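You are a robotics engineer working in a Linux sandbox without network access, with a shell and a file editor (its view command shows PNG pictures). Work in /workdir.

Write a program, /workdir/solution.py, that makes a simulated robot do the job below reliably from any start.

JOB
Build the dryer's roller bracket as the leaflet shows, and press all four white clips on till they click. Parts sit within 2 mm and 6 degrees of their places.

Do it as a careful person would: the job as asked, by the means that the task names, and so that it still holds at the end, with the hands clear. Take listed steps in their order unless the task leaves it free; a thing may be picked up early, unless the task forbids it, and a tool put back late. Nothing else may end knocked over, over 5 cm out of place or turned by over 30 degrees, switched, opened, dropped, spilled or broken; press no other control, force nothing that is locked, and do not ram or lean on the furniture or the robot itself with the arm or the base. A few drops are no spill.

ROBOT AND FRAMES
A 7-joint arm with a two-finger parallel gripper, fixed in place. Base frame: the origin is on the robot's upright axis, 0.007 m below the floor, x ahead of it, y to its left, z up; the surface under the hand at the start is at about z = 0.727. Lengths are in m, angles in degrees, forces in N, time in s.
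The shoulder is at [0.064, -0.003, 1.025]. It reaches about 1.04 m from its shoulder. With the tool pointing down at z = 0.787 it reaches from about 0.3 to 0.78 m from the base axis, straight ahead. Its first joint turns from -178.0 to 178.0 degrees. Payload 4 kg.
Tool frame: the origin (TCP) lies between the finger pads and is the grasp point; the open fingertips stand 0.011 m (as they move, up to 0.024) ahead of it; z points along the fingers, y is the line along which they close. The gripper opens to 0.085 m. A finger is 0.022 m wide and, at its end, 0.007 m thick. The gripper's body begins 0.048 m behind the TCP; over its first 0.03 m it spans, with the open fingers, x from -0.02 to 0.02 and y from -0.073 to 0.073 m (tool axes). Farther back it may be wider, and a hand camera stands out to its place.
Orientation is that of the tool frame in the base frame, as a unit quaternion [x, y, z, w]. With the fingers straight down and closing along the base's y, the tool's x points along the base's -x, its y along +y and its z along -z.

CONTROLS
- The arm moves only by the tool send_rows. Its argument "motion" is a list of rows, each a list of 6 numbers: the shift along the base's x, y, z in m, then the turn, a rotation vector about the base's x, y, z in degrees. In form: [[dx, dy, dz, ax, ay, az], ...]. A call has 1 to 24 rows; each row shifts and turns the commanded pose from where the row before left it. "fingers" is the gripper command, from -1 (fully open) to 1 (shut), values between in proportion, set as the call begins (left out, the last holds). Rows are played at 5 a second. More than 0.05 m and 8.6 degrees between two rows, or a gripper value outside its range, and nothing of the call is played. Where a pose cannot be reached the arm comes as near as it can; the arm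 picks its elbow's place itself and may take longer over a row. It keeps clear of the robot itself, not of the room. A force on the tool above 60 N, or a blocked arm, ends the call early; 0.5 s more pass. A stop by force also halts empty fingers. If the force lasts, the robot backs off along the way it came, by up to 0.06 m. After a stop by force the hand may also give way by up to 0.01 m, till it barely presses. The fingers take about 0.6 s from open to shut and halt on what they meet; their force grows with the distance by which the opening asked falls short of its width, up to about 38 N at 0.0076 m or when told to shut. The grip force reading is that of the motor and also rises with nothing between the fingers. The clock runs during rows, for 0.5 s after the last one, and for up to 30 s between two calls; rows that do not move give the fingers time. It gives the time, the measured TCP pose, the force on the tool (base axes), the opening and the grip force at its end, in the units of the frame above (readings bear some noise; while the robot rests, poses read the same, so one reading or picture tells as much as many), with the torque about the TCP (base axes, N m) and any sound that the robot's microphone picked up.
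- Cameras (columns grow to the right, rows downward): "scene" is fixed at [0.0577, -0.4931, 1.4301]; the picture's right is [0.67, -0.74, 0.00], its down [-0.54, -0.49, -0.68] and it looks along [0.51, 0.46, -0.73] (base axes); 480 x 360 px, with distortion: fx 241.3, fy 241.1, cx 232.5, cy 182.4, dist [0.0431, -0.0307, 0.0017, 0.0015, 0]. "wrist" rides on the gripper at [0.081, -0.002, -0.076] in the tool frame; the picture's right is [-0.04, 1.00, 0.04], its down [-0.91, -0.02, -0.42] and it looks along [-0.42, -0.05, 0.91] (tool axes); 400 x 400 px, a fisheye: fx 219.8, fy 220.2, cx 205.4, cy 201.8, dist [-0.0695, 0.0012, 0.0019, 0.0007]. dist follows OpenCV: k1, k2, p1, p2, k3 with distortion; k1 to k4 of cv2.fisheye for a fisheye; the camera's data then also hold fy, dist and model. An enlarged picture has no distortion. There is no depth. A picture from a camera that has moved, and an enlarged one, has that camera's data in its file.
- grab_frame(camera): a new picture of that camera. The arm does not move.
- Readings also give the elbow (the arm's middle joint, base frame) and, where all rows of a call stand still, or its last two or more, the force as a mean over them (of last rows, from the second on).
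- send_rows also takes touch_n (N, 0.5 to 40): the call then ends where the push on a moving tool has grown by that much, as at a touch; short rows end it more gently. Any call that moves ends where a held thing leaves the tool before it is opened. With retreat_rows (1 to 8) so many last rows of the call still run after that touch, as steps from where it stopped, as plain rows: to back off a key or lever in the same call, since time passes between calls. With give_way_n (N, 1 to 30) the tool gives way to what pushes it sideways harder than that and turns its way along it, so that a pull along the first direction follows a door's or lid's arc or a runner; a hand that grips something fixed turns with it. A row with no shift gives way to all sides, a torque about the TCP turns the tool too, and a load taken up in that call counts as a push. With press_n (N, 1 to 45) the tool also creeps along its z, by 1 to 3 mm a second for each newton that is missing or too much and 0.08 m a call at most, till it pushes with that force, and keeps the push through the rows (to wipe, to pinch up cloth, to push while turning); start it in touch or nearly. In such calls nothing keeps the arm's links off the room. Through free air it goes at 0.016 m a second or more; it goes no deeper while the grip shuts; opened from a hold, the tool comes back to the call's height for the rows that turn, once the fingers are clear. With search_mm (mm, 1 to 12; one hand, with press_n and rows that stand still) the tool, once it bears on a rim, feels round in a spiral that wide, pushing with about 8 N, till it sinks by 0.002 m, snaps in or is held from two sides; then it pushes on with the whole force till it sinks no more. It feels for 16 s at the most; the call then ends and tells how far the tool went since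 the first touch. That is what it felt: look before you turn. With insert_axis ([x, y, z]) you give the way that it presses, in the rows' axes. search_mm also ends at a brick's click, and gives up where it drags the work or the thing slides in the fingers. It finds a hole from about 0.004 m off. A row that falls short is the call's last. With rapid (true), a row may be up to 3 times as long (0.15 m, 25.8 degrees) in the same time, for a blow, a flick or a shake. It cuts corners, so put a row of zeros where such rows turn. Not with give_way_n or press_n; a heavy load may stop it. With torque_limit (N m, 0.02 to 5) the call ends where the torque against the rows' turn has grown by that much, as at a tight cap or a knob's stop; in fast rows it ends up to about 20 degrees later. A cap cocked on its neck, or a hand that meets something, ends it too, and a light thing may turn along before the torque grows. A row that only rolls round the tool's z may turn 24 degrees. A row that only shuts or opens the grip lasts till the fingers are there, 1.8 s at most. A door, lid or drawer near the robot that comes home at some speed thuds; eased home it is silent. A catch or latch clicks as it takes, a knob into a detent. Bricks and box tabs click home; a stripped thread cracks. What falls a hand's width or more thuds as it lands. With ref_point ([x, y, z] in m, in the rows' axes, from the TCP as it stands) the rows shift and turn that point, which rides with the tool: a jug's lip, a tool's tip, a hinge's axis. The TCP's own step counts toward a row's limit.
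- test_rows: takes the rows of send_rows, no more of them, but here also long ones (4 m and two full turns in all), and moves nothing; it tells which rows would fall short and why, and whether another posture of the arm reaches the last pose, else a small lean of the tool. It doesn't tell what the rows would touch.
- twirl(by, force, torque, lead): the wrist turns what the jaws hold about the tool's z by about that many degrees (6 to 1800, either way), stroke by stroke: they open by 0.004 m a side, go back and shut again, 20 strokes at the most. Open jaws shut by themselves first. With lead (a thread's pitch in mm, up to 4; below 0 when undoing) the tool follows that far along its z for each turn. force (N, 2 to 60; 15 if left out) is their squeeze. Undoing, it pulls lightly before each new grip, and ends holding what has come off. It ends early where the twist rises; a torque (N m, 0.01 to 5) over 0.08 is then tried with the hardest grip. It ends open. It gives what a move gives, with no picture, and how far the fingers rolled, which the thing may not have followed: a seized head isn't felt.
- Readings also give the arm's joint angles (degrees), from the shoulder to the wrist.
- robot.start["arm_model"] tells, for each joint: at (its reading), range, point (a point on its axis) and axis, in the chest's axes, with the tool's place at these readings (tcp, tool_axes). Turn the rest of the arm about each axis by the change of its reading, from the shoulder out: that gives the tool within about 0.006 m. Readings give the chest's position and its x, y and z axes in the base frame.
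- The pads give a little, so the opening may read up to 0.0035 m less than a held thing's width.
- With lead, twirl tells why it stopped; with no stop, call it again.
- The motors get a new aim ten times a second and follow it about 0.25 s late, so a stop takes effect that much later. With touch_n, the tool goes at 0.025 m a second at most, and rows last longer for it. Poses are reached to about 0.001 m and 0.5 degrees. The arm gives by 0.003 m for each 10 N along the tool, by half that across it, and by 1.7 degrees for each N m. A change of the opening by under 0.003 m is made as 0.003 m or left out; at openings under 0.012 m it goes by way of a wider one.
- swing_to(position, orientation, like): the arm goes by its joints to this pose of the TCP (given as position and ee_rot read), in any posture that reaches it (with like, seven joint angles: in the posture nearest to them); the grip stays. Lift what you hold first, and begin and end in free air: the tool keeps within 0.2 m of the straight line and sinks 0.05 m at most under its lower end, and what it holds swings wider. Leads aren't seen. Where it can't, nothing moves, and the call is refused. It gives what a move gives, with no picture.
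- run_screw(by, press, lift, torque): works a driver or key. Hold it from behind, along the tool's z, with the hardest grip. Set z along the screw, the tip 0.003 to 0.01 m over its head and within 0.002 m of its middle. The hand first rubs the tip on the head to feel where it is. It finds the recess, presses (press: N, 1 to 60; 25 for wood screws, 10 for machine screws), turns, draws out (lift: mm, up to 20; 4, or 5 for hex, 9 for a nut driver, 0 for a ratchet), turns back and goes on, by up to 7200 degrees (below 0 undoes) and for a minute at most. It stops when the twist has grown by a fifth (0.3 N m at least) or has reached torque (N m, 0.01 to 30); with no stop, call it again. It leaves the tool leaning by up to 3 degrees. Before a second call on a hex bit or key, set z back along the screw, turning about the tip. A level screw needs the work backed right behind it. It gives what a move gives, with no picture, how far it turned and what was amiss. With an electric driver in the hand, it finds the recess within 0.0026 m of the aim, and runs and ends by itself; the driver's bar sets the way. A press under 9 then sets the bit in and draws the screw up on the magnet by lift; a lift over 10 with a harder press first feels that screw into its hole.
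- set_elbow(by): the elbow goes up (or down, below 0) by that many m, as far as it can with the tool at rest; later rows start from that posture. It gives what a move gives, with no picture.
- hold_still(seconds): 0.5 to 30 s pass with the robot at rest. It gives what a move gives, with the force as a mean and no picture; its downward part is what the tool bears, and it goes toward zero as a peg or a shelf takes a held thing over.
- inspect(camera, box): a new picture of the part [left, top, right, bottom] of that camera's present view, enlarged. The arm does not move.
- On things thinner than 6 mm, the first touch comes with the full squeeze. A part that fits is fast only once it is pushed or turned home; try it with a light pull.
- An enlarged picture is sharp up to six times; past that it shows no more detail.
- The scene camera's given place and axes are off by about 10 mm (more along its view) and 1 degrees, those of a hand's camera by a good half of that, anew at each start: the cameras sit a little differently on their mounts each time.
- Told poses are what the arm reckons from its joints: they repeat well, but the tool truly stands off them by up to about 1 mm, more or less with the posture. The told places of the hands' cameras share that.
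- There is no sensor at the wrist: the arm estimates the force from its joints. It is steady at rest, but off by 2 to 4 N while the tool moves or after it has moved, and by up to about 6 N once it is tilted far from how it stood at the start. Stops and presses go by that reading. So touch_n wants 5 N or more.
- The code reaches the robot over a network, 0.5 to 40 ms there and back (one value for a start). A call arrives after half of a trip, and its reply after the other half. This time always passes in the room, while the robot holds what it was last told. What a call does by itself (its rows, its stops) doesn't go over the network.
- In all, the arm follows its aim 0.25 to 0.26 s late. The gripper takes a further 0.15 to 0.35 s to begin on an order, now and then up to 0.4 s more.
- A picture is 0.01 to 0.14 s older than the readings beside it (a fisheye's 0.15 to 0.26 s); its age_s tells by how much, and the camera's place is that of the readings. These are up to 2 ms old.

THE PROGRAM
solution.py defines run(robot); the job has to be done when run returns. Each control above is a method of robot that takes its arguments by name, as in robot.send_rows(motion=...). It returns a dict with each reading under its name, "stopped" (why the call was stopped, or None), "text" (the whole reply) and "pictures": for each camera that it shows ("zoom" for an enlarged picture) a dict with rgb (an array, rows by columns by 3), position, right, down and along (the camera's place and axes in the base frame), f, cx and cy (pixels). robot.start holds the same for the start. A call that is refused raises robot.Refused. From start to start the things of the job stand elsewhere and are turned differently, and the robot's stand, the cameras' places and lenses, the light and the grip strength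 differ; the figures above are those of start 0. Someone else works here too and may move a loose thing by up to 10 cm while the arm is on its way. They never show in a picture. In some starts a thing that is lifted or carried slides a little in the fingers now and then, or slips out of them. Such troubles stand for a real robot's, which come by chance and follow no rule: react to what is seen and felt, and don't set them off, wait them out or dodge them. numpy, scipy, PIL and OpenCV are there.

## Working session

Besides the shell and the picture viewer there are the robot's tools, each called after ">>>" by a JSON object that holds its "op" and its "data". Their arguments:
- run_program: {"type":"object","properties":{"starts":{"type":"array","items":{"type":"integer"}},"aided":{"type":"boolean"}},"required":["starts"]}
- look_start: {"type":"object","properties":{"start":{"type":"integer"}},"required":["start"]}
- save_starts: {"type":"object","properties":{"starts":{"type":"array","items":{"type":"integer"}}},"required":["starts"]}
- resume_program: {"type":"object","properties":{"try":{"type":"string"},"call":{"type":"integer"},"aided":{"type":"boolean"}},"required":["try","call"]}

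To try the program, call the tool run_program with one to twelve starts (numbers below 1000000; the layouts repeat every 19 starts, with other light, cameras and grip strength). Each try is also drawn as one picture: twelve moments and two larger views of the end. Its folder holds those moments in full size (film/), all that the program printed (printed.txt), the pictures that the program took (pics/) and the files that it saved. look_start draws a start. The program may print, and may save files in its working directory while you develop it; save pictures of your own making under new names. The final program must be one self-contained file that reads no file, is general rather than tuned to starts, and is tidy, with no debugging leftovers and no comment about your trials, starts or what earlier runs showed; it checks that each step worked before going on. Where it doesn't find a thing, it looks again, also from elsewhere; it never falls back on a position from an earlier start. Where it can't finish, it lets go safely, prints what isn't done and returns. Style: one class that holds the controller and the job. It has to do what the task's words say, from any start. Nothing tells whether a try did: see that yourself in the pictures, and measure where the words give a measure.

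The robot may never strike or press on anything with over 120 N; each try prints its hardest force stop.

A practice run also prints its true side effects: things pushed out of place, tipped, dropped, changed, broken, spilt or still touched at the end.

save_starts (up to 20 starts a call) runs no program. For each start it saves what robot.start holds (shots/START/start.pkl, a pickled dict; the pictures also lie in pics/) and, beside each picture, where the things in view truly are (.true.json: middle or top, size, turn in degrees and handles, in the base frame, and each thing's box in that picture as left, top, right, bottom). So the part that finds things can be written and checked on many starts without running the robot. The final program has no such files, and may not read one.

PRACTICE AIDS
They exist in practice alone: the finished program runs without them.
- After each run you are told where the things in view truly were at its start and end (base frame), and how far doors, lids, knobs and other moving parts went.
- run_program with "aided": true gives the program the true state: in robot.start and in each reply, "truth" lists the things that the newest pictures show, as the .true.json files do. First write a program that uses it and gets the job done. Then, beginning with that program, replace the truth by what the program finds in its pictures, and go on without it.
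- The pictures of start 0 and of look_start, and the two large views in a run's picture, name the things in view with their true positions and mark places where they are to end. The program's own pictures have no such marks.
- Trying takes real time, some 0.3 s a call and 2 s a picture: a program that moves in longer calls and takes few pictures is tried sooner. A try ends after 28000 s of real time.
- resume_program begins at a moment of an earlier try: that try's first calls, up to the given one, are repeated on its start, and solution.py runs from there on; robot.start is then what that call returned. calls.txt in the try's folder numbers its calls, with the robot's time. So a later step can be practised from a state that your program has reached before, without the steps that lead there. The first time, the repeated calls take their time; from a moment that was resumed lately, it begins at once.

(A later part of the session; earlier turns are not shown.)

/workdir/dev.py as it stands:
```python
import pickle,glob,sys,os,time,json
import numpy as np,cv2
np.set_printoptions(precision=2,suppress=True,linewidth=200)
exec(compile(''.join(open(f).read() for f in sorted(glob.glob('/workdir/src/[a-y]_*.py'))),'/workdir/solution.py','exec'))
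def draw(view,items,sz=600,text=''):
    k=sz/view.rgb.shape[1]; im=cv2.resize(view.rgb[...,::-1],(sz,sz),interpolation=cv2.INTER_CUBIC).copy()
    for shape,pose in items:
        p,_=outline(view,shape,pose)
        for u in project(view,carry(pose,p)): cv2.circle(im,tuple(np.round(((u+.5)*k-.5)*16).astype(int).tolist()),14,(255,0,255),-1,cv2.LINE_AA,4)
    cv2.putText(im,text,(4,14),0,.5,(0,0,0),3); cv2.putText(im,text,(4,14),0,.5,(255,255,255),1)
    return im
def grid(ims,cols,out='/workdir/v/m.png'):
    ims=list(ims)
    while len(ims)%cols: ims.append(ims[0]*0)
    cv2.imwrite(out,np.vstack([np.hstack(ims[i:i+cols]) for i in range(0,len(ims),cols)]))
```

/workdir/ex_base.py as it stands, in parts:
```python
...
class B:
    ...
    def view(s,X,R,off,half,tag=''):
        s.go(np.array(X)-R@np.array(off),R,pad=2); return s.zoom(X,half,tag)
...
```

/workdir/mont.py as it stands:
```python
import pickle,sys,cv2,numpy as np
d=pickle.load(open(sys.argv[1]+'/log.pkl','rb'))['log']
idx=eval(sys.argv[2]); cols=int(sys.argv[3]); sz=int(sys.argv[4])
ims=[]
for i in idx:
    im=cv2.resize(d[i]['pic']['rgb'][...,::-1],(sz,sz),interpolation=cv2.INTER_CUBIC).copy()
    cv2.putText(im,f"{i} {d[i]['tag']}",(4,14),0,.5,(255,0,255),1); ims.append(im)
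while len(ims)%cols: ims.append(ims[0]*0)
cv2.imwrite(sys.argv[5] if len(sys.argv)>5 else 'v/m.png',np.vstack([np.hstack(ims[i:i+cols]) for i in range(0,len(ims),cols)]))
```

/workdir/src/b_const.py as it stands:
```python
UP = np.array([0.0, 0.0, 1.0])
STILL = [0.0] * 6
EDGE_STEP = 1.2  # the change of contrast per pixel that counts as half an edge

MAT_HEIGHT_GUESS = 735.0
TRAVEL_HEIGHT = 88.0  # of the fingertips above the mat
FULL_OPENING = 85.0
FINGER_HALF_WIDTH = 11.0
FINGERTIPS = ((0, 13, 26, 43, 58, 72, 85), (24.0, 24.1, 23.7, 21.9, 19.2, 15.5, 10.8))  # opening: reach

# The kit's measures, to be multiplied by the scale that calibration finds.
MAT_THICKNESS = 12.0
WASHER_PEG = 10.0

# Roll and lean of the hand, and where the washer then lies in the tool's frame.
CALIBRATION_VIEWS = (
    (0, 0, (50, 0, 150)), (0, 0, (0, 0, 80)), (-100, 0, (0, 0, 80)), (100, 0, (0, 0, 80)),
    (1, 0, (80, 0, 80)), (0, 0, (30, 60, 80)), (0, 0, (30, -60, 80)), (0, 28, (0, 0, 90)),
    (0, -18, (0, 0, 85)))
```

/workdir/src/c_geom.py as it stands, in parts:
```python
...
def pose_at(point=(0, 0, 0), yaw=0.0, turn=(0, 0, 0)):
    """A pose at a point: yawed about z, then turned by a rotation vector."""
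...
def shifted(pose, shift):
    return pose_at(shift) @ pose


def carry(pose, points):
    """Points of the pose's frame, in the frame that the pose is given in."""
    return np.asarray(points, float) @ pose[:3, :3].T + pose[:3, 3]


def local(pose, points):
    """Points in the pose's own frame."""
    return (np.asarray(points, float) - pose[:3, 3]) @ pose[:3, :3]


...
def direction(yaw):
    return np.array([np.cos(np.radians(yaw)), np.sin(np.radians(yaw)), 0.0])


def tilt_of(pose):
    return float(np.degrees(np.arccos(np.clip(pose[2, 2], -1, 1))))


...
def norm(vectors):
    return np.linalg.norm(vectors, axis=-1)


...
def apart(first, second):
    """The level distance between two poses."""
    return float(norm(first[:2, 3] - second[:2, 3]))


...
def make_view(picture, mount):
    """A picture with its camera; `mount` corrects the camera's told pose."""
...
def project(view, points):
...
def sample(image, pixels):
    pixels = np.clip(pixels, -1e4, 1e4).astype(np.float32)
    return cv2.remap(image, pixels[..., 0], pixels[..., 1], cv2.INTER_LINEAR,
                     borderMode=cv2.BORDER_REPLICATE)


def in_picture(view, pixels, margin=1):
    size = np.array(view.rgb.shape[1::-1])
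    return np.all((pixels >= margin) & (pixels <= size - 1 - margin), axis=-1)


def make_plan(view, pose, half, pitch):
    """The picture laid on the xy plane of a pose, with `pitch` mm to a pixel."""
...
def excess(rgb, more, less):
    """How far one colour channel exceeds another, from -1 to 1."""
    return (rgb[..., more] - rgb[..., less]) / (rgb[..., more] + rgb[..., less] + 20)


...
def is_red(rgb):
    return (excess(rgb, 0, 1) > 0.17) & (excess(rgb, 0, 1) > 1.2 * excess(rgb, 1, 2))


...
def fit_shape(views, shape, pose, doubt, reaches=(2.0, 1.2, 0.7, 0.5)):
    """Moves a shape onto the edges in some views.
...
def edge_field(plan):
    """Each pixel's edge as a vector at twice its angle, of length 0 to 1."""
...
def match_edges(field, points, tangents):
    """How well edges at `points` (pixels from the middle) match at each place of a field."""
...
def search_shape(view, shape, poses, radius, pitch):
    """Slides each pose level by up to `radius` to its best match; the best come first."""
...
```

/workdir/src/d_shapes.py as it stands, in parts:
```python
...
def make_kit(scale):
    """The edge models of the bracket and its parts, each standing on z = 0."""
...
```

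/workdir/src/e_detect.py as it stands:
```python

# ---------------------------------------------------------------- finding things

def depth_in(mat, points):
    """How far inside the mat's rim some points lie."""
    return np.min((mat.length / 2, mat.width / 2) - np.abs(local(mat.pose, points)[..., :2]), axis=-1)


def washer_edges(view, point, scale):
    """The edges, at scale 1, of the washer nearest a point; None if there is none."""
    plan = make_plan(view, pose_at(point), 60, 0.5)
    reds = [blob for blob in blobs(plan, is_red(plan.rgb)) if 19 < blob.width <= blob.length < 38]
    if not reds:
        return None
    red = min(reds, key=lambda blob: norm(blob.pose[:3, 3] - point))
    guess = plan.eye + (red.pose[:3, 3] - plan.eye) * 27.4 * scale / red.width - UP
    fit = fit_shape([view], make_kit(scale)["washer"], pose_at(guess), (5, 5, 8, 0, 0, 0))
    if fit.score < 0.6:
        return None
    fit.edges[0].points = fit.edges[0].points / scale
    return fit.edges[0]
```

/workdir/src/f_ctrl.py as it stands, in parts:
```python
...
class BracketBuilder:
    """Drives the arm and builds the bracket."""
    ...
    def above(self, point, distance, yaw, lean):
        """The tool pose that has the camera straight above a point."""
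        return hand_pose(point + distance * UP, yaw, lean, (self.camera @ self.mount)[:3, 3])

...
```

View /workdir/v/m.png

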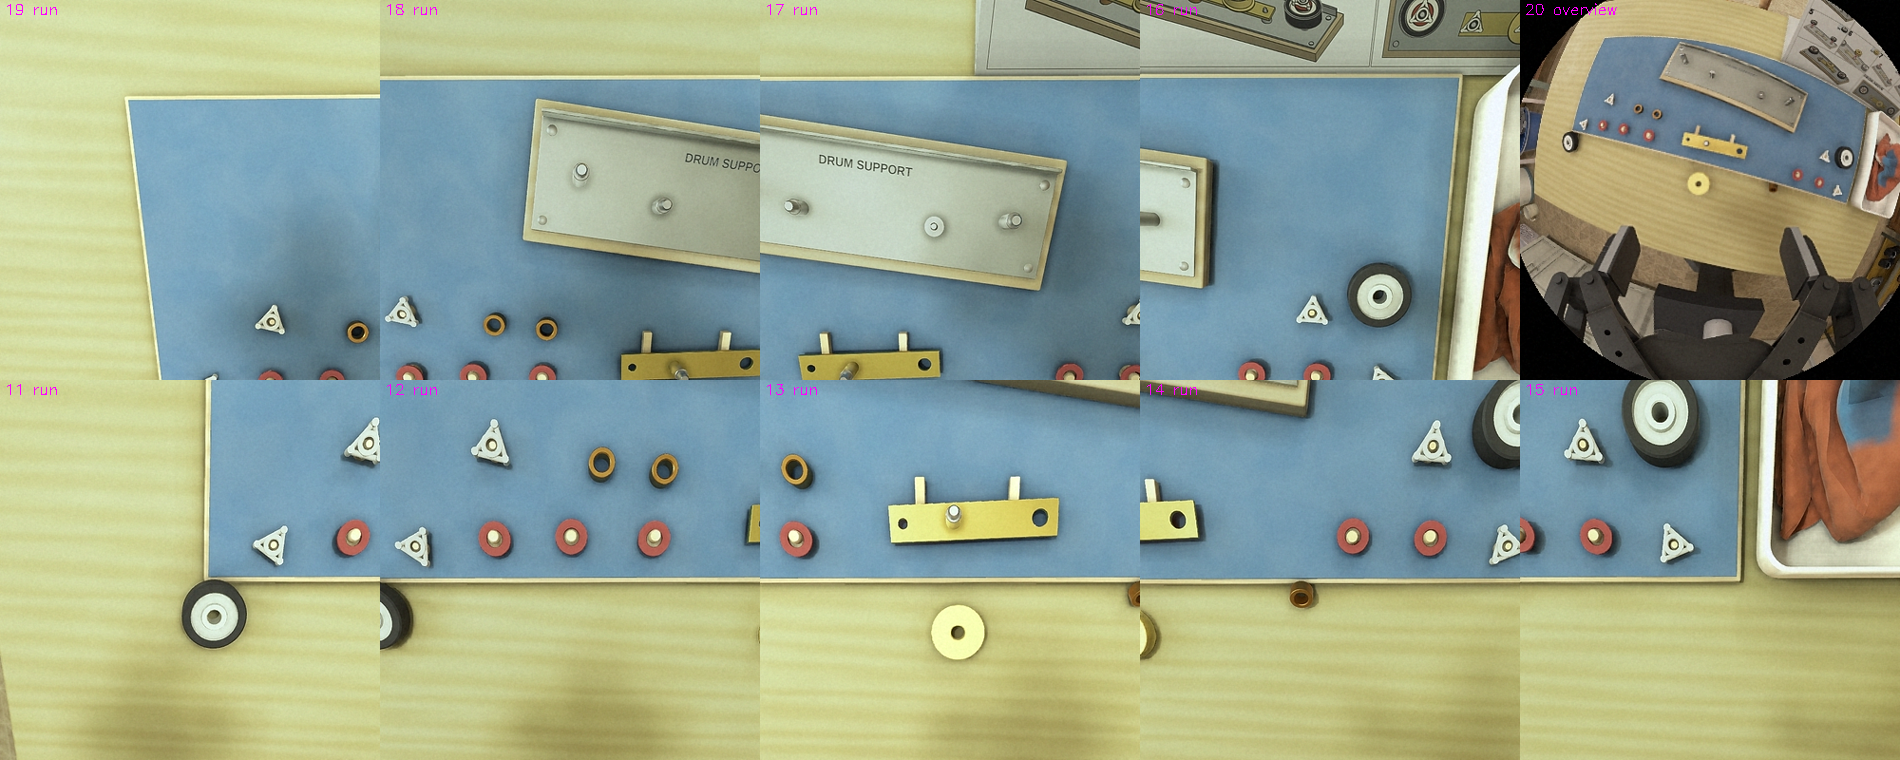

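```bash
cd /workdir && cat > col0.py <<'E'
from dev import *
runs=['runs/008_start1']+sorted(glob.glob('runs/009_*'))
R={'bushing':8.8,'washer':10.5,'roller':25,'pulley':16,'clip':6.8}
for r in runs:
    L=pickle.load(open(r+'/log.pkl','rb'))
    out={}
    for e in L['log']:
        if e['tag']!='run' or 'thing' in e or e['pic'].get('model')=='fisheye': continue
        v=make_view(e['pic'],L['mount'])
        if v.pose[2,2]>-.9: continue
        for t in e['truth'] or []:
            k=t['name'].split()[-1]
            if k in R:
                c=np.array(t['centre'])*1000; c[2]=t['foot_top_z'][1]*1000
                pts=c+np.array([direction(a) for a in range(0,360,20)])*R[k]*L['scale']
                px=project(v,pts)
                if in_picture(v,px).all():
                    out.setdefault(k,[]).append(np.median(sample(v.rgb,px[None])[0],0))
        for k,p in (('table',[(x,-220,-12) for x in range(-400,400,50)]),('mat',[(x,30,0) for x in (-350,-300,300,350)])):
            px=project(v,carry(L['mat'].pose,p)); px=px[in_picture(v,px)]
            if len(px): out.setdefault(k,[]).append(np.median(sample(v.rgb,px[None])[0],0))
    s=r[9:]
    for k in ['bushing','washer','roller','pulley','clip','table','mat']:
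        a=np.array(out.get(k,[[0,0,0]]),float)
        s+=f" {k[:3]} G{a[:,1].min():.0f}-{a[:,1].max():.0f} rg{np.median(excess(a,0,1))*100:.0f} gb{np.median(excess(a,1,2))*100:.0f}|"
    print(s)
E
python3 col0.py
```

```text
start1 bus G93-136 rg14 gb21| was G74-92 rg27 gb-1| rol G56-84 rg-2 gb-2| pul G197-197 rg-0 gb10| cli G174-198 rg-1 gb-1| tab G165-180 rg2 gb4| mat G76-110 rg-9 gb-11|
start11 bus G114-165 rg11 gb15| was G90-109 rg36 gb-2| rol G54-70 rg4 gb0| pul G221-230 rg2 gb14| cli G162-205 rg3 gb-1| tab G174-204 rg6 gb7| mat G128-135 rg-9 gb-11|
start12 bus G131-198 rg12 gb27| was G100-150 rg34 gb6| rol G72-91 rg2 gb3| pul G54-255 rg2 gb7| cli G224-254 rg-0 gb0| tab G98-208 rg3 gb11| mat G144-172 rg-13 gb-9|
start13 bus G141-184 rg12 gb31| was G60-114 rg31 gb7| rol G78-92 rg5 gb2| pul G94-215 rg3 gb9| cli G196-236 rg2 gb1| tab G203-221 rg6 gb9| mat G141-156 rg-11 gb-10|
start17 bus G77-184 rg15 gb21| was G99-131 rg30 gb13| rol G64-80 rg3 gb5| pul G26-220 rg3 gb11| cli G193-251 rg0 gb1| tab G94-230 rg5 gb9| mat G144-148 rg-12 gb-4|
start2 bus G127-156 rg15 gb29| was G81-98 rg38 gb24| rol G65-74 rg2 gb3| pul G192-192 rg2 gb16| cli G168-230 rg-0 gb1| tab G172-208 rg5 gb6| mat G122-153 rg-11 gb-8|
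start3 bus G80-184 rg8 gb19| was G116-147 rg25 gb12| rol G74-98 rg-2 gb3| pul G62-255 rg-1 gb5| cli G204-250 rg-3 gb0| tab G190-254 rg1 gb6| mat G146-162 rg-16 gb-9|
start4 bus G104-123 rg16 gb29| was G86-115 rg37 gb7| rol G74-100 rg2 gb4| pul G90-217 rg3 gb10| cli G164-232 rg1 gb2| tab G112-221 rg8 gb14| mat G136-140 rg-12 gb-8|
start5 bus G80-151 rg11 gb30| was G90-105 rg28 gb6| rol G64-69 rg-1 gb5| pul G254-254 rg-1 gb16| cli G192-224 rg-2 gb4| tab G197-214 rg-1 gb16| mat G150-166 rg-13 gb-6|
start6 bus G144-204 rg10 gb27| was G119-156 rg28 gb16| rol G76-93 rg1 gb5| pul G226-254 rg1 gb14| cli G228-252 rg0 gb3| tab G252-255 rg0 gb12| mat G161-177 rg-13 gb-5|
start7 bus G90-176 rg7 gb33| was G77-148 rg39 gb4| rol G56-78 rg-4 gb4| pul G234-234 rg-2 gb13| cli G170-238 rg-2 gb1| tab G87-220 rg1 gb19| mat G143-160 rg-17 gb-11|
start8 bus G89-194 rg13 gb28| was G128-156 rg27 gb7| rol G82-242 rg4 gb8| pul G95-242 rg3 gb11| cli G190-250 rg1 gb3| tab G164-239 rg3 gb11| mat G140-158 rg-9 gb-5|
start9 bus G111-189 rg11 gb33| was G104-124 rg32 gb18| rol G66-78 rg1 gb3| pul G249-254 rg-0 gb14| cli G223-254 rg-1 gb1| tab G175-186 rg6 gb10| mat G122-123 rg-14 gb-10|
```

```bash
cd /workdir && python3 - <<'E'
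import json,glob,numpy as np
for s in range(19):
    seen={}
    for f in glob.glob(f'shots/{s}/**/*.true.json',recursive=True):
        d=json.load(open(f)); d=d if isinstance(d,list) else d.get('things',d)
        for t in d: seen[t['name']]=t
    print(s,[(k[:9],t['centre'],t['size'],t['yaw'],t['tilt'],t['foot_top_z']) for k,t in seen.items() if k in('leaflet','white wash tub','dryer parts board')],seen.get('dryer roller bracket',{}).get('size'))
    if s>5: break
import pickle
for r in ['009_start5','009_start7','009_start13']:
    L=pickle.load(open(f'runs/{r}/log.pkl','rb')); seen={}
    for e in L['log']:
        for t in e['truth'] or []: seen[t['name']]=t
    print(r,round(L['scale'],3),L['mat'].length,L['mat'].width,list(seen))
    for k,t in seen.items():
        if k in('leaflet','white wash tub','dryer parts board'): print('  ',t)
E
```

```text
0 [] [0.322, 0.107, 0.068]
1 [] [0.318, 0.106, 0.067]
2 [] [0.311, 0.104, 0.066]
3 [] [0.33, 0.11, 0.07]
4 [] [0.323, 0.108, 0.068]
5 [] [0.328, 0.109, 0.069]
6 [] [0.328, 0.109, 0.069]
009_start5 0.99 792.7635498046875 290.7745666503906 ['dryer roller bracket', 'bronze bushing', 'red fiber washer', 'black drum roller', 'idler arm', 'yellow idler pulley', 'white retaining clip']
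009_start7 0.95 760.5117797851562 278.19464111328125 ['dryer roller bracket', 'bronze bushing', 'red fiber washer', 'black drum roller', 'idler arm', 'yellow idler pulley', 'white retaining clip']
009_start13 0.945 772.339599609375 283.78289794921875 ['dryer roller bracket', 'bronze bushing', 'red fiber washer', 'black drum roller', 'idler arm', 'yellow idler pulley', 'white retaining clip']
```

```bash
cd /workdir && grep -rl "leaflet" --include=*.json --include=*.txt . | head -3; python3 - <<'E'
import pickle,glob,json
n=0
for r in sorted(glob.glob('runs/*/log.pkl')):
    L=pickle.load(open(r,'rb')); seen={}
    for e in (L['log'] if isinstance(L,dict) else L):
        try:
            for t in e['truth'] or []: seen[t['name']]=t
        except Exception: pass
    for k,t in seen.items():
        if k in('leaflet','white wash tub','dryer parts board'): print(r,t)
for f in glob.glob('**/*.true.json',recursive=True):
    s=open(f).read()
    if 'leaflet' in s and n<3:
        d=json.loads(s); d=d if isinstance(d,list) else d.get('things',d); n+=1
        print(f,[t for t in d if t['name'] in('leaflet','white wash tub','dryer parts board')])
E
python3 mont.py runs/009_start7 "[21,20]" 2 600
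```

```text
runs/005_start0/log.pkl {'name': 'dryer parts board', 'centre': [0.651, 0.159, 0.741], 'size': [0.782, 0.293, 0.027], 'yaw': -89.0, 'tilt': 0, 'foot_top_z': [0.727, 0.755]}
```

View /workdir/v/m.png

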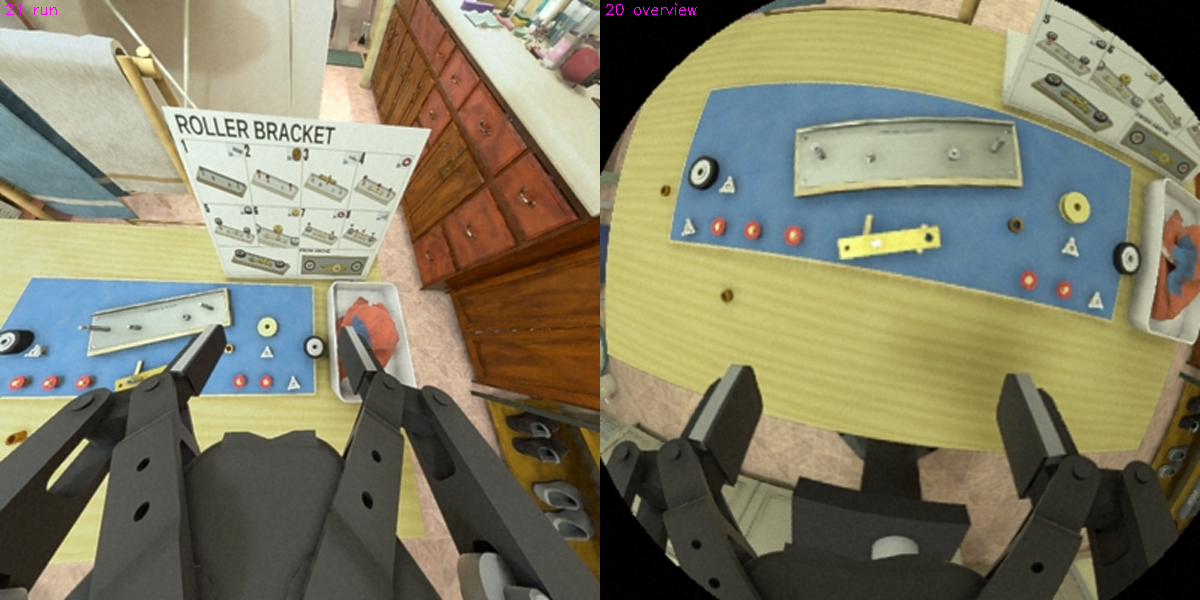

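```bash
cd /workdir && python3 - <<'E'
from dev import *
L=pickle.load(open('runs/009_start7/log.pkl','rb')); v=make_view(L['log'][21]['pic'],L['mount']); m=L['mat'].pose
def ray(u): 
    u=np.array(u)/1.5; return v.pose[:3,:3]@np.r_[(u-v.centre)/v.focal,1]
e=local(m,v.pose[:3,3])
for b,t in (((225,277),(163,106)),((366,282),(431,128))):
    rb=m[:3,:3].T@ray(b); rt=m[:3,:3].T@ray(t)
    pb=e+rb*(-11-e[2])/rb[2]; pt=e+rt*(pb[0]-e[0])/rt[0]; print(pb,pt)
rl=m[:3,:3].T@ray((163,106)); rr=m[:3,:3].T@ray((431,128))
for y in (160,200,250,300,350):
    a=e+rl*(y-e[1])/rl[1]; b=e+rr*(y-e[1])/rr[1]; print(a,b,b[0]-a[0])
for r in sorted(glob.glob('runs/009_*')):
    L=pickle.load(open(r+'/log.pkl','rb')); m=L['mat'].pose; t=L['truth'][0]
    P=pose_at(np.array(t['centre'])*1000,t['yaw']); print(r[9:],local(m,carry(P,np.array([[-122,0,0],[122,0,0]])*L['scale']))[:,:2].round().tolist(),round(L['mat'].width/2))
E
```

```text
[117.32 165.91 -11.  ] [117.32 321.   252.5 ]
[549.32 163.41 -11.  ] [549.32 331.56 251.17]
[212.62 160.   312.81] [437.28 160.   314.16] 224.65570464884263
[188.95 200.   297.82] [463.4  200.   299.47] 274.4555182081764
[159.35 250.   279.09] [496.05 250.   281.12] 336.7052851573435
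[129.75 300.   260.36] [528.7  300.   262.76] 398.9550521065106
[100.15 350.   241.63] [561.36 350.   244.41] 461.2048190556779
start11 [[161.0, 68.0], [-68.0, 4.0]] 140
start12 [[-90.0, 65.0], [146.0, 54.0]] 140
start13 [[33.0, 128.0], [-185.0, 51.0]] 142
start17 [[172.0, 24.0], [-59.0, 8.0]] 141
start2 [[-112.0, 56.0], [107.0, -17.0]] 133
start3 [[-95.0, 86.0], [144.0, 35.0]] 149
start4 [[-108.0, 59.0], [125.0, 2.0]] 137
start5 [[-92.0, 71.0], [147.0, 37.0]] 145
start6 [[-93.0, 79.0], [140.0, 9.0]] 143
start7 [[-112.0, 4.0], [113.0, 59.0]] 139
start8 [[-121.0, 29.0], [110.0, 34.0]] 136
start9 [[-92.0, 2.0], [128.0, 57.0]] 132
```

```bash
cd /workdir && python3 - <<'E'
import re
s=open('src/b_const.py').read()
s=s.replace('''WASHER_PEG = 10.0
''','''PLATE_HEIGHT = 20.6
# For each part: how high it is laid out on its peg, a radius at which its colour shows,
# its width in the grip, and how far above its foot the fingertips then are.
PARTS = dict(
    bushing=SimpleNamespace(radius=10.5, height=12.0, peg=0.0, face=8.8, width=21.0, bite=2.0),
    washer=SimpleNamespace(radius=13.5, height=2.4, peg=10.0, face=10.5, width=27.0, bite=-2.0),
    roller=SimpleNamespace(radius=29.0, height=22.0, peg=0.0, face=25.0, width=58.0, bite=5.0),
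    pulley=SimpleNamespace(radius=24.5, height=20.0, peg=0.0, face=22.5, width=49.0, bite=3.0),
    clip=SimpleNamespace(radius=17.0, height=6.0, peg=8.0, face=6.8, width=26.2, bite=0.0),
    arm=SimpleNamespace(radius=88.0, height=36.0, peg=8.0, face=11.0, width=12.0, bite=5.5))
''')
open('src/b_const.py','w').write(s)
s=open('src/f_ctrl.py').read().replace('WASHER_PEG','PARTS["washer"].peg'); open('src/f_ctrl.py','w').write(s)
E
cat > det0.py <<'E'
from dev import *
runs=['runs/008_start1']+sorted(glob.glob('runs/009_*'))
def ring_colour(view,pose,radius,z):
    pts=carry(pose,[radius*direction(a)+z*UP for a in range(0,360,15)])
    return np.median(sample(view.rgb,project(view,pts)[None])[0].astype(float),axis=0)
res={}
for r in runs:
    L=pickle.load(open(r+'/log.pkl','rb')); s=L['scale']; kit=make_kit(s); mat=L['mat']
    for i,e in enumerate(L['log']):
        if e['tag']!='run' or 'thing' in e or e['pic'].get('model')=='fisheye': continue
        v=make_view(e['pic'],L['mount'])
        if v.pose[2,2]>-.9: continue
        for k in ['bushing','washer','roller','pulley','clip']:
            P=PARTS[k]; sh=kit[k]; top=sh.points[:,2]>(P.height-3.1)*s*(k!='washer')+(k=='washer')
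            c=[]
            for drop in (-P.peg,12):
                z=mat.pose[2,3]+(P.height-.5-drop)*s
                plan=make_plan(v,pose_at((*v.pose[:2,3],z)),170,0.8); f=edge_field(plan)
                sc=np.max([match_edges(f,carry(pose_at(yaw=y),sh.points[top])/.8,carry(pose_at(yaw=y),sh.tangents[top])) for y in (range(0,120,10) if k=='clip' else [0])],0)
                pk=(sc==ndimage.maximum_filter(sc,21))&(sc>.2)
                c+=[(a,p) for a,p in zip(sc[pk],plan.points[pk])]
            c.sort(key=lambda x:-x[0]); keep=[]
            for a,p in c:
                if all(norm(p[:2]-q[:2])>18 for _,q in keep): keep.append((a,p))
            T=[t for t in e['truth'] if t['name'].endswith(k)]
            for a,p in keep:
                m=[t for t in T if norm(np.array(t['centre'][:2])*1000-p[:2])<14]
                col=ring_colour(v,pose_at(p),P.face*s,0)
                res.setdefault((k,bool(m)),[]).append((round(float(a),2),r[14:],i,m[0]['tilt'] if m else '',int(excess(col,0,2)*100)))
for k in sorted(res):
    a=sorted(res[k],reverse=not k[1]); print(k,len(a),'med',a[len(a)//2][0],a[:8])
E
time python3 det0.py
```

```text
('bushing', False) 2376 med 0.28 [(0.9, '6', 20, '', 40), (0.9, '5', 21, '', 32), (0.88, '7', 21, '', 28), (0.87, '2', 21, '', 43), (0.87, '2', 21, '', 41), (0.86, '6', 20, '', 38), (0.86, '2', 12, '', 55), (0.85, '7', 19, '', 0)]
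('bushing', True) 86 med 0.96 [(0.33, '5', 13, 41, 41), (0.37, '11', 13, 0, -12), (0.44, '6', 18, 0, 0), (0.54, '1', 12, 0, 30), (0.56, '5', 21, 41, 46), (0.6, '3', 15, 43, 34), (0.62, '7', 21, 0, 12), (0.63, '8', 11, 0, 44)]
('clip', False) 1464 med 0.25 [(0.74, '4', 14, '', 0), (0.72, '7', 15, '', -1), (0.72, '2', 15, '', 1), (0.71, '6', 14, '', 1), (0.71, '1', 14, '', -2), (0.7, '4', 13, '', 0), (0.69, '17', 15, '', 0), (0.68, '9', 15, '', 0)]
('clip', True) 134 med 0.63 [(0.21, '4', 17, 0, 0), (0.21, '8', 18, 0, 8), (0.22, '1', 16, 0, -1), (0.24, '2', 19, 0, -1), (0.24, '6', 17, 0, 4), (0.25, '2', 11, 0, -6), (0.25, '4', 16, 0, 3), (0.25, '9', 19, 0, 4)]
('pulley', False) 1259 med 0.25 [(0.97, '2', 21, '', 4), (0.96, '6', 20, '', 6), (0.96, '13', 21, '', 2), (0.95, '8', 20, '', 5), (0.95, '4', 20, '', 3), (0.95, '17', 21, '', 3), (0.95, '12', 20, '', 1), (0.94, '7', 21, '', 4)]
('pulley', True) 25 med 0.93 [(0.26, '1', 16, 0, 12), (0.32, '9', 17, 0, 18), (0.47, '3', 12, 0, 9), (0.56, '7', 17, 0, 27), (0.83, '13', 13, 0, 15), (0.9, '17', 13, 0, 13), (0.9, '8', 13, 0, 13), (0.91, '17', 12, 0, 17)]
('roller', False) 658 med 0.27 [(0.68, '7', 21, '', -1), (0.54, '7', 21, '', -25), (0.53, '9', 14, '', 8), (0.53, '7', 16, '', 2), (0.52, '12', 20, '', -20), (0.51, '7', 21, '', -25), (0.51, '4', 20, '', -18), (0.51, '2', 21, '', -18)]
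('roller', True) 71 med 0.81 [(0.24, '2', 12, 0, 14), (0.28, '6', 11, 0, 4), (0.3, '5', 12, 12, 17), (0.32, '9', 14, 0, 3), (0.33, '2', 14, 0, 5), (0.35, '3', 14, 0, 0), (0.35, '5', 14, 0, 5), (0.36, '8', 18, 14, 12)]
('washer', False) 1713 med 0.26 [(0.97, '8', 18, '', 40), (0.97, '7', 17, '', 36), (0.96, '6', 17, '', 25), (0.96, '5', 19, '', 33), (0.96, '11', 12, '', 27), (0.95, '17', 13, '', 27), (0.95, '12', 18, '', 28), (0.95, '12', 17, '', 30)]
('washer', True) 235 med 0.82 [(0.21, '11', 18, 0, -13), (0.22, '17', 18, 0, 5), (0.23, '13', 19, 0, 22), (0.23, '5', 17, 0, 11), (0.24, '11', 19, 0, -3), (0.25, '13', 17, 0, 18), (0.25, '4', 17, 0, 16), (0.25, '6', 17, 0, 23)]
real	1m38.452s
user	1m31.223s
sys	0m1.379s
```

```bash
cd /workdir && cat >> src/e_detect.py <<'E'


def ring(radius, z, count=24):
    return np.array([radius * direction(yaw) + z * UP for yaw in np.arange(count) * 360 / count])


def colour_at(view, points):
    return np.median(sample(view.rgb, project(view, points)[None])[0], axis=0)


def has_colour(view, kind, pose, scale):
    """Whether a part of this kind, lying so, would look like what the view shows."""
    size = PARTS[kind]
    eye = local(pose, view.pose[:3, 3])
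    face, inner = (colour_at(view, carry(pose, ring(radius, size.height * (eye[2] > 0)) * scale))
                   for radius in (size.face, 15))
    warmth = excess(face, 0, 2)
    return dict(washer=is_red(face), clip=abs(warmth) < 0.12, arm=True,
                roller=face.sum() < 0.65 * inner.sum() or (tilt_of(pose) > 60 and face.max() < 120),
                bushing=warmth > 0.17 and not is_red(face), pulley=warmth > 0.01)[kind]


def stances(kind, scale, tipped):
    """The ways in which a part may lie on the plane z = 0."""
    size = PARTS[kind]
    yaws = dict(clip=range(0, 120, 10), arm=range(0, 360, 3)).get(kind, [0])
    tilts = [(0, 0)]
    if tipped:
        angles = dict(clip=(25,), arm=()).get(kind, (15, 30, 45, 65, 90))
        tilts = [(tilt, way) for tilt in angles for way in range(0, 360, 45 if tilt < 40 else 24)]
    return [pose_at((size.height / 2, size.radius, 0) @ direction(tilt) * scale * UP, yaw, tilt * direction(way))
            @ pose_at(-size.height / 2 * scale * UP) for tilt, way in tilts for yaw in yaws]


def likely_places(view, kind, shape, height):
    """Scores and points of the places where a view may show a part's top at this height."""
    plan = make_plan(view, pose_at((*view.pose[:2, 3], height)), 170, 0.8)
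    field = edge_field(plan)
    top = shape.points[:, 2] > 0.45 * shape.points[:, 2].max()
    scores = np.max([match_edges(field, shape.points[top] @ pose[:3, :3].T / plan.pitch,
                                 shape.tangents[top] @ pose[:3, :3].T)
                     for pose in stances(kind, 1, False)], axis=0)
    if kind == "bushing":
        warmth = ndimage.median_filter(excess(plan.rgb, 0, 2) * ~is_red(plan.rgb), 3).clip(0.1)
        glow = ndimage.gaussian_filter(ndimage.white_tophat(warmth, 31) * plan.valid, 6)
        scores = np.maximum(scores * (glow > 0.02), (8 * glow).clip(0, 0.5) + glow)
    peaks = (scores == ndimage.maximum_filter(scores, 25)) & (scores > 0.4)
    return list(zip(scores[peaks], plan.points[peaks]))
E
cat > src/g_find.py <<'E'

    # ------------------------------------------------------------ finding

    def ground(self, point):
        """The height of the table, mat or plate under a point."""
        if self.bracket is not None and np.all(np.abs(local(self.bracket, point)[:2]) < BRACKET_HALF * self.scale):
            return self.level + PLATE_HEIGHT * self.scale
        return self.level - MAT_THICKNESS * self.scale * (depth_in(self.mat, point) < 0)

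    def middle(self, kind, pose):
        return carry(pose, PARTS[kind].height / 2 * self.scale * UP)

    def identify(self, views, kind, point, radius):
        """The part of this kind that the views show within `radius` of a point, or None."""
        shape, best = self.kit[kind], None
        lifts = {0.0, PARTS[kind].peg * self.scale}
        for tipped in (False, True):
            poses = [shifted(stance, (*point[:2], self.ground(point) + lift))
                     for lift in lifts for stance in stances(kind, self.scale, tipped)]
            for match in search_shape(views[0], shape, poses, radius, 0.8)[:3 + 3 * tipped]:
                fit = fit_shape(views[:1], shape, match.pose, freedom(kind, 3, 4, 6))
                if has_colour(views[0], kind, fit.pose, self.scale) and fit.score > (best.score if best else FOUND):
                    best = SimpleNamespace(kind=kind, pose=fit.pose, score=fit.score)
            if best and best.score > SURE:
                break
        return best

    def spot(self, view, kind):
        """The parts of a kind in a view from above."""
        size, places, found = PARTS[kind], [], []
        for floor in (size.peg, -MAT_THICKNESS):
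            places += likely_places(view, kind, self.kit[kind], self.level + (floor + size.height) * self.scale)
        places = [point for _, point in sorted(places, key=lambda place: -place[0])]
        for index, point in enumerate(places):
            if all(norm((point - other)[:2]) > 12 for other in places[:index]) \
                    and in_picture(view, project(view, point + ring(0.7 * size.radius, 0))).all():
                found.append(self.identify([view], kind, point, 12))
        return [part for part in found if part]
E
cat >> src/d_shapes.py <<'E'


def freedom(kind, across, along, tilt):
    """The doubt about a part's pose; a round part's turn about its axis is left alone."""
    return across, across, along, tilt, tilt, 6 * (kind in ("clip", "arm"))
E
python3 - <<'E'
s=open('/workdir/src/b_const.py').read()
s=s.replace('''
MAT_HEIGHT_GUESS''','''FOUND, SURE = 0.42, 0.7  # shares of a model's outline that a picture has to show

MAT_HEIGHT_GUESS''').replace('PLATE_HEIGHT = 20.6\n','PLATE_HEIGHT = 20.6\nBRACKET_HALF = np.array([165.0, 55.0])\n')
open('/workdir/src/b_const.py','w').write(s)
E
cat >> dev.py <<'E'
def offline(L):
    b=BracketBuilder.__new__(BracketBuilder); b.scale=L['scale']; b.kit=make_kit(b.scale); b.mat=L['mat']; b.mount=L['mount']; b.bracket=L.get('bracket'); b.trace=lambda *a:print(*a); b.mark=lambda *a:None
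    return b
E
cat > det1.py <<'E'
from dev import *
from multiprocessing import Pool
cv2.setNumThreads(1)
runs=['runs/008_start1']+sorted(glob.glob('runs/009_*'))
def one(r):
    L=pickle.load(open(r+'/log.pkl','rb')); b=offline(L); parts=[]; t0=time.time()
    for i,e in enumerate(L['log']):
        if e['tag']!='run' or 'thing' in e or e['pic']['f']<300: continue
        v=make_view(e['pic'],L['mount'])
        for k in ['bushing','washer','roller','pulley','clip']:
            for p in b.spot(v,k): p.i=i; parts.append(p)
    keep=[]
    for p in sorted(parts,key=lambda p:-p.score):
        if all(q.kind!=p.kind or apart(p.pose,q.pose)>16 for q in keep): keep.append(p)
    s=r[14:]+' %.0fs'%(time.time()-t0)
    for k in ['bushing','washer','roller','pulley','clip']:
        s+=' | '+k[0]
        for p in keep:
            if p.kind==k:
                d=min([norm(np.array(t['centre'])*1000-b.middle(k,p.pose)) for t in L['truth'] if t['name'].endswith(k)] or [99])
                s+=f" {p.score*100:.0f}"+(f"(d{d:.0f} i{p.i})" if d>4 else '')+(f"t{tilt_of(p.pose):.0f}" if tilt_of(p.pose)>8 else '')
    return s
with Pool(2) as P: print('\n'.join(P.map(one,runs)))
E
OMP_NUM_THREADS=1 python3 det1.py
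```

```text
1 31s | b 98 86 84 69(d545 i15) 67(d56 i16)t91 67(d521 i15)t64 60(d47 i17)t89 56(d120 i16)t66 50(d48 i16)t91 46(d66 i17)t90 | w 96(d8 i13) 96 96 92 91(d9 i12) | r 90 84 | p 100 | c 88 88 85 85(d98 i14) 52(d248 i16)t27 44(d69 i11) 43(d82 i14)
11 41s | b 86 79 77(d179 i17)t95 74 68(d460 i16)t68 67(d164 i13) 67(d163 i11)t93 64(d197 i14)t93 62(d179 i11)t92 62(d372 i16)t67 58(d345 i15)t94 58(d181 i19)t64 57(d324 i17)t89 54(d129 i14)t70 53(d310 i16)t67 49(d486 i16)t88 48(d515 i16)t47 47(d317 i14)t45 44(d345 i16)t90 43(d196 i18)t87 42(d406 i17)t18 | w 91 91 91 90 88(d67 i13) 44(d180 i15)t90 | r 93 77(d7 i11) | p 96 60(d247 i15) 56(d498 i11)t29 | c 87 85 85 84 48(d70 i15)
12 48s | b 92 80(d61 i17)t67 77(d85 i16)t66 75 75(d245 i14)t94 74 70(d399 i14)t92 69(d92 i10)t94 68(d110 i10)t94 68(d393 i14)t92 68(d170 i10)t92 67(d177 i12)t94 67(d160 i12)t94 66(d95 i17)t67 66(d80 i11)t94 66(d393 i14)t92 66(d122 i12)t93 65(d346 i15)t91 65(d76 i12) 64(d165 i10)t93 63(d170 i10)t93 62(d114 i12)t93 61(d200 i10)t90 58(d375 i15)t65 57(d423 i15)t65 55(d173 i10)t93 55(d398 i15)t67 55(d144 i12)t93 54(d477 i15)t65 54(d162 i12)t93 51(d84 i16)t31 49(d403 i15)t29 48(d204 i18)t88 48(d422 i15)t65 48(d178 i18)t92 47(d408 i15)t44 47(d397 i15)t30 46(d205 i15)t45 46(d303 i16)t66 45(d94 i11)t89 45(d136 i12)t93 | w 93 91 89 89 82 | r 89 80t21 | p 99 57(d391 i10)t19 56(d358 i15)t31 48(d364 i14)t28 | c 85 81 81(d99 i14) 79 48(d72 i15)t24 46(d203 i16)t24
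13 40s | b 93 89 75(d378 i15)t91 74(d64 i17)t95 73 73(d412 i15)t90 72(d83 i11)t87 70(d141 i13)t94 69(d469 i16)t68 68(d436 i16)t68 67(d523 i16)t68 66(d377 i17)t67 62(d31 i12)t87 61(d129 i13)t92 61(d51 i12)t87 61(d291 i17)t71 59(d76 i17)t90 57(d117 i12)t95 56(d546 i16)t65 56(d181 i14)t93 54(d147 i13)t69 54(d67 i12)t87 53(d139 i12)t90 52(d188 i14)t92 51(d465 i16)t92 49(d418 i16)t47 49(d189 i18)t92 49(d120 i13)t94 48(d438 i16)t66 46(d423 i16)t91 45(d300 i17)t90 45(d480 i16)t91 45(d51 i18)t29 45(d102 i12)t93 45(d125 i12)t86 45(d200 i18)t93 44(d230 i18)t66 44(d410 i16)t89 44(d429 i16)t66 | w 90 89 86 80 78 | r 80 72 | p 91 61(d290 i13)t28 61(d227 i16)t15 | c 80 79(d4 i11) 79(d98 i15) 79(d4 i15)
17 38s | b 92(d12 i12) 86 84(d17 i14)t92 76(d43 i17)t98 74(d135 i11)t93 73(d47 i11)t92 71(d193 i19)t94 69(d53 i14)t93 69(d52 i13)t93 68(d230 i19)t91 68(d186 i11)t91 67(d184 i15)t93 66(d111 i11)t93 66(d65 i12)t93 66(d235 i11)t89 65(d36 i18)t91 65(d87 i14)t93 64(d136 i13)t67 62(d128 i18)t65 60(d43 i13)t15 58(d240 i16)t68 58(d326 i17)t93 57(d425 i16)t91 56(d144 i13)t71 55(d495 i16)t46 54(d102 i18)t46 53(d315 i15)t91 52(d289 i14)t91 52(d478 i16)t65 51(d401 i16)t67 51(d211 i18)t92 49(d146 i17)t66 47(d396 i15)t64 46(d161 i11)t91 45(d263 i16)t65 44(d36 i13)t90 43(d303 i17)t66 43(d387 i15)t66 43(d87 i18)t46 | w 94 92 87 86 76 | r 89 88 | p 92 60(d179 i13)t94 58(d336 i11) 56(d492 i16)t29 | c 86(d5 i19) 82 82(d98 i15) 80 46(d85 i16)t25
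2 45s | b 90 83(d271 i16)t67 73(d493 i16)t65 73 67(d109 i13) 65(d146 i18)t91 65t13 63(d296 i17)t92 62(d249 i17)t91 61(d531 i16)t87 59(d197 i14)t69 59(d204 i14)t68 59(d222 i17)t92 58(d521 i16)t30 57(d72 i18)t94 55(d181 i19)t88 52(d138 i13)t69 45(d128 i18)t89 44(d211 i17)t43 43(d221 i18)t66 42(d567 i16)t48 | w 96 95(d7 i12) 90 88 83 | r 90 83 | p 94 57(d247 i16)t30 48(d520 i11)t30 | c 88 84 84(d97 i15) 82
3 31s | b 96 94 82(d224 i17)t90 81t44 55(d180 i17)t90 53(d118 i12)t67 50(d167 i18)t66 | w 95 94(d8 i12) 94(d8 i12) 91(d8 i14) 87 | r 90 86 | p 99 48(d402 i16)t29 | c 88 84 83 82(d103 i15) 49(d71 i16)t23 48(d212 i17)t24 43(d80 i12)t28
4 54s | b 89 88 82 74(d114 i10)t94 72(d73 i16)t30 71(d113 i16)t70 71(d145 i11)t91 71(d379 i16)t67 69(d112 i10)t94 68(d389 i15)t67 67(d98 i10)t93 67(d99 i11)t94 67(d136 i11)t96 66(d112 i12)t65 66(d370 i16)t67 66(d139 i11)t93 64(d411 i15)t67 64(d568 i15)t66 64(d193 i10)t90 62(d410 i15)t71 61(d98 i12)t93 60(d214 i14)t68 59(d380 i16)t87 56(d209 i14)t67 55(d451 i15)t65 54(d428 i15)t65 54(d406 i15)t63 53(d148 i10)t91 53(d369 i14)t85 53(d452 i15)t66 53(d433 i15)t63 52(d461 i15)t46 52(d200 i13)t87 52(d161 i13)t93 51(d415 i15)t64 51(d111 i17)t67 51(d246 i15)t67 51(d521 i15) 51(d92 i16)t92 49(d427 i15)t63 48(d166 i10)t92 48(d449 i15)t45 47(d480 i15)t64 47(d467 i15)t64 46(d221 i15)t66 45(d271 i16)t66 45(d115 i12)t65 45(d62 i12)t91 44(d183 i13)t91 44(d210 i10)t88 44(d61 i11)t90 43(d66 i13)t91 42(d399 i16)t91 | w 93 93 89 84 80(d10 i18) | r 89 83 | p 94 56(d338 i12) 55(d187 i15)t31 | c 86 86 85 84(d100 i14) 47(d206 i16)t25
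5 52s | b 91 86(d130 i17)t90 85t44 85 78(d306 i16)t68 75(d279 i15)t94 74(d348 i16)t97 73(d51 i15)t94 73(d296 i16)t65 73(d360 i15)t94 71(d289 i15)t93 70(d112 i11)t94 70(d195 i12)t94 70(d247 i15)t95 69(d253 i15)t95 68(d96 i14)t93 68(d49 i13)t94 68(d130 i11)t94 67(d90 i12)t94 66(d87 i13)t94 65(d217 i11)t92 64(d87 i13)t92 61(d384 i16)t66 61(d323 i17)t88 61(d267 i16)t16 61(d343 i15)t94 60(d429 i16)t91 60(d283 i16)t66 59(d219 i11)t96 58(d117 i18)t92 57(d242 i15)t90 56(d226 i16)t94 56(d88 i18)t88 56(d243 i12)t89 55(d155 i13)t91 55(d165 i13)t91 53(d144 i18)t92 52(d350 i15)t71 51(d339 i16) 51(d237 i11)t90 50(d67 i14)t88 50(d155 i16)t88 49(d347 i16)t67 49(d348 i16)t90 49(d190 i16)t66 48(d115 i14)t92 47(d315 i16) 47(d139 i17)t92 45(d208 i11)t88 45(d212 i11)t88 43(d259 i18)t64 | w 96(d8 i12) 96(d9 i15) 95(d8 i12) 90(d8 i14) 85(d8 i12) | r 92 76(d4 i11) | p 99 62(d369 i15)t29 57(d383 i11)t32 | c 90 89 88 87(d100 i15) 50(d211 i17)t26 47(d77 i11)
6 46s | b 83(d111 i17)t87 82(d402 i14)t93 81 78(d427 i14)t88 77 76 73(d189 i10)t92 68(d79 i17)t67 68(d422 i15)t45 67(d108 i12) 66(d71 i11)t92 65(d65 i11)t92 65(d171 i13)t92 64(d525 i15)t71 63(d144 i12)t88 63(d438 i15)t65 63(d274 i16)t71 60(d82 i12)t93 58(d412 i14)t87 55(d376 i16)t89 55(d196 i13)t91 54(d422 i15)t17 53(d265 i10)t92 52(d110 i17)t91 51(d181 i17)t69 49(d270 i14)t90 47(d220 i16)t65 47(d246 i14)t89 46(d555 i15)t31 45(d380 i16)t64 44(d100 i16)t15 | w 93 88(d9 i14) 88 87 86 | r 89 87 | p 81(d8 i13) 54(d476 i18)t33 52(d268 i14)t29 | c 82 82(d103 i14) 82(d4 i14) 80 50(d207 i16)t26 42(d85 i18)
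7 52s | b 91 80(d203 i12)t94 78 76(d198 i13)t87 73(d262 i16)t68 73 72(d190 i13) 71(d276 i16)t68 71(d192 i17)t68 70(d84 i11)t93 70(d103 i11)t87 70(d242 i16)t68 69(d216 i13)t88 68(d219 i17)t88 67(d236 i16)t67 66(d108 i12)t88 66(d85 i19)t69 65(d105 i13)t94 65(d201 i17)t68 64(d64 i11)t93 64(d245 i16)t97 64(d48 i11)t94 62(d176 i18)t91 60(d290 i18)t70 59(d192 i14)t87 58(d247 i15)t45 57(d306 i18)t70 56(d208 i12)t46 55(d115 i14)t90 55(d80 i17)t68 54(d100 i19)t69 53(d73 i12)t87 52(d80 i11)t88 50(d117 i14)t44 49(d239 i16)t47 49(d183 i19)t66 47(d308 i19)t66 46(d199 i18)t93 46(d197 i15)t90 45(d127 i13)t45 43(d173 i14)t92 43(d124 i19)t66 42(d248 i16)t89 | w 96 93(d11 i13) 88 86 83 | r 92 90 | p 99 67(d569 i11)t29 57(d125 i16)t29 | c 92 90 87(d97 i15) 84 51(d64 i19) 50(d117 i16)t25 50(d215 i17)t27
8 45s | b 87 86 86(d542 i15)t66 85(d527 i15)t66 84(d437 i14)t85 84(d233 i12)t65 83(d199 i18)t64 82(d299 i15)t65 82(d153 i17)t92 81(d314 i15)t64 80(d207 i18)t64 77 76(d477 i15)t67 73(d409 i15)t68 73(d100 i11)t95 72(d393 i14)t91 72(d87 i10)t92 72(d93 i13)t94 72(d129 i13)t64 72(d42 i18)t69 71(d74 i10)t95 69(d426 i16)t69 69(d69 i10)t95 69(d260 i15)t64 68(d577 i15)t68 67(d388 i14)t90 65(d125 i12)t95 63(d469 i15)t66 63(d197 i11)t87 61(d328 i13)t87 60(d136 i12)t17 57(d97 i13)t71 57(d329 i16)t91 56(d70 i10)t91 55(d441 i14)t91 55(d206 i17)t90 54(d301 i17)t93 53(d168 i12)t87 52(d244 i13)t87 52(d72 i12)t94 52(d234 i18)t67 51(d298 i17)t67 51(d569 i15)t45 51(d230 i13)t62 50(d91 i12)t88 50(d49 i10)t68 49(d166 i13)t89 48(d227 i12)t66 47(d297 i16)t67 47(d474 i15)t65 46(d79 i12)t89 46(d81 i10)t66 45(d136 i17)t65 45(d225 i12)t65 45(d300 i17)t67 44(d86 i12)t91 44(d336 i14)t91 44(d204 i12)t93 44(d220 i14)t64 | w 99 98 96 94 83 | r 86 79t14 | p 91 63(d288 i15)t30 54(d483 i10)t29 | c 86 85 83(d5 i11) 81(d98 i14)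 52(d217 i16)t26
9 32s | b 98 94 92 73(d245 i13)t65 70(d456 i16)t67 68(d70 i11)t95 67(d164 i18)t68 67(d409 i17)t67 65(d475 i16)t67 63(d248 i12)t68 63(d316 i16)t62 63(d400 i17)t67 59(d111 i14)t92 59(d234 i13)t66 59(d145 i17)t89 55(d158 i18)t17 54(d279 i14)t86 53(d104 i13)t64 50(d292 i15)t88 50(d128 i14)t91 48(d328 i18)t90 48(d283 i16)t88 44(d114 i13)t89 | w 98 94 93 88(d8 i12) 87(d7 i12) | r 92 86 | p 99 60(d219 i16)t16 56(d487 i11)t28 | c 86 84 83(d96 i15) 80 49(d200 i17)t26 47(d71 i16)t25 43(d109 i11)
```

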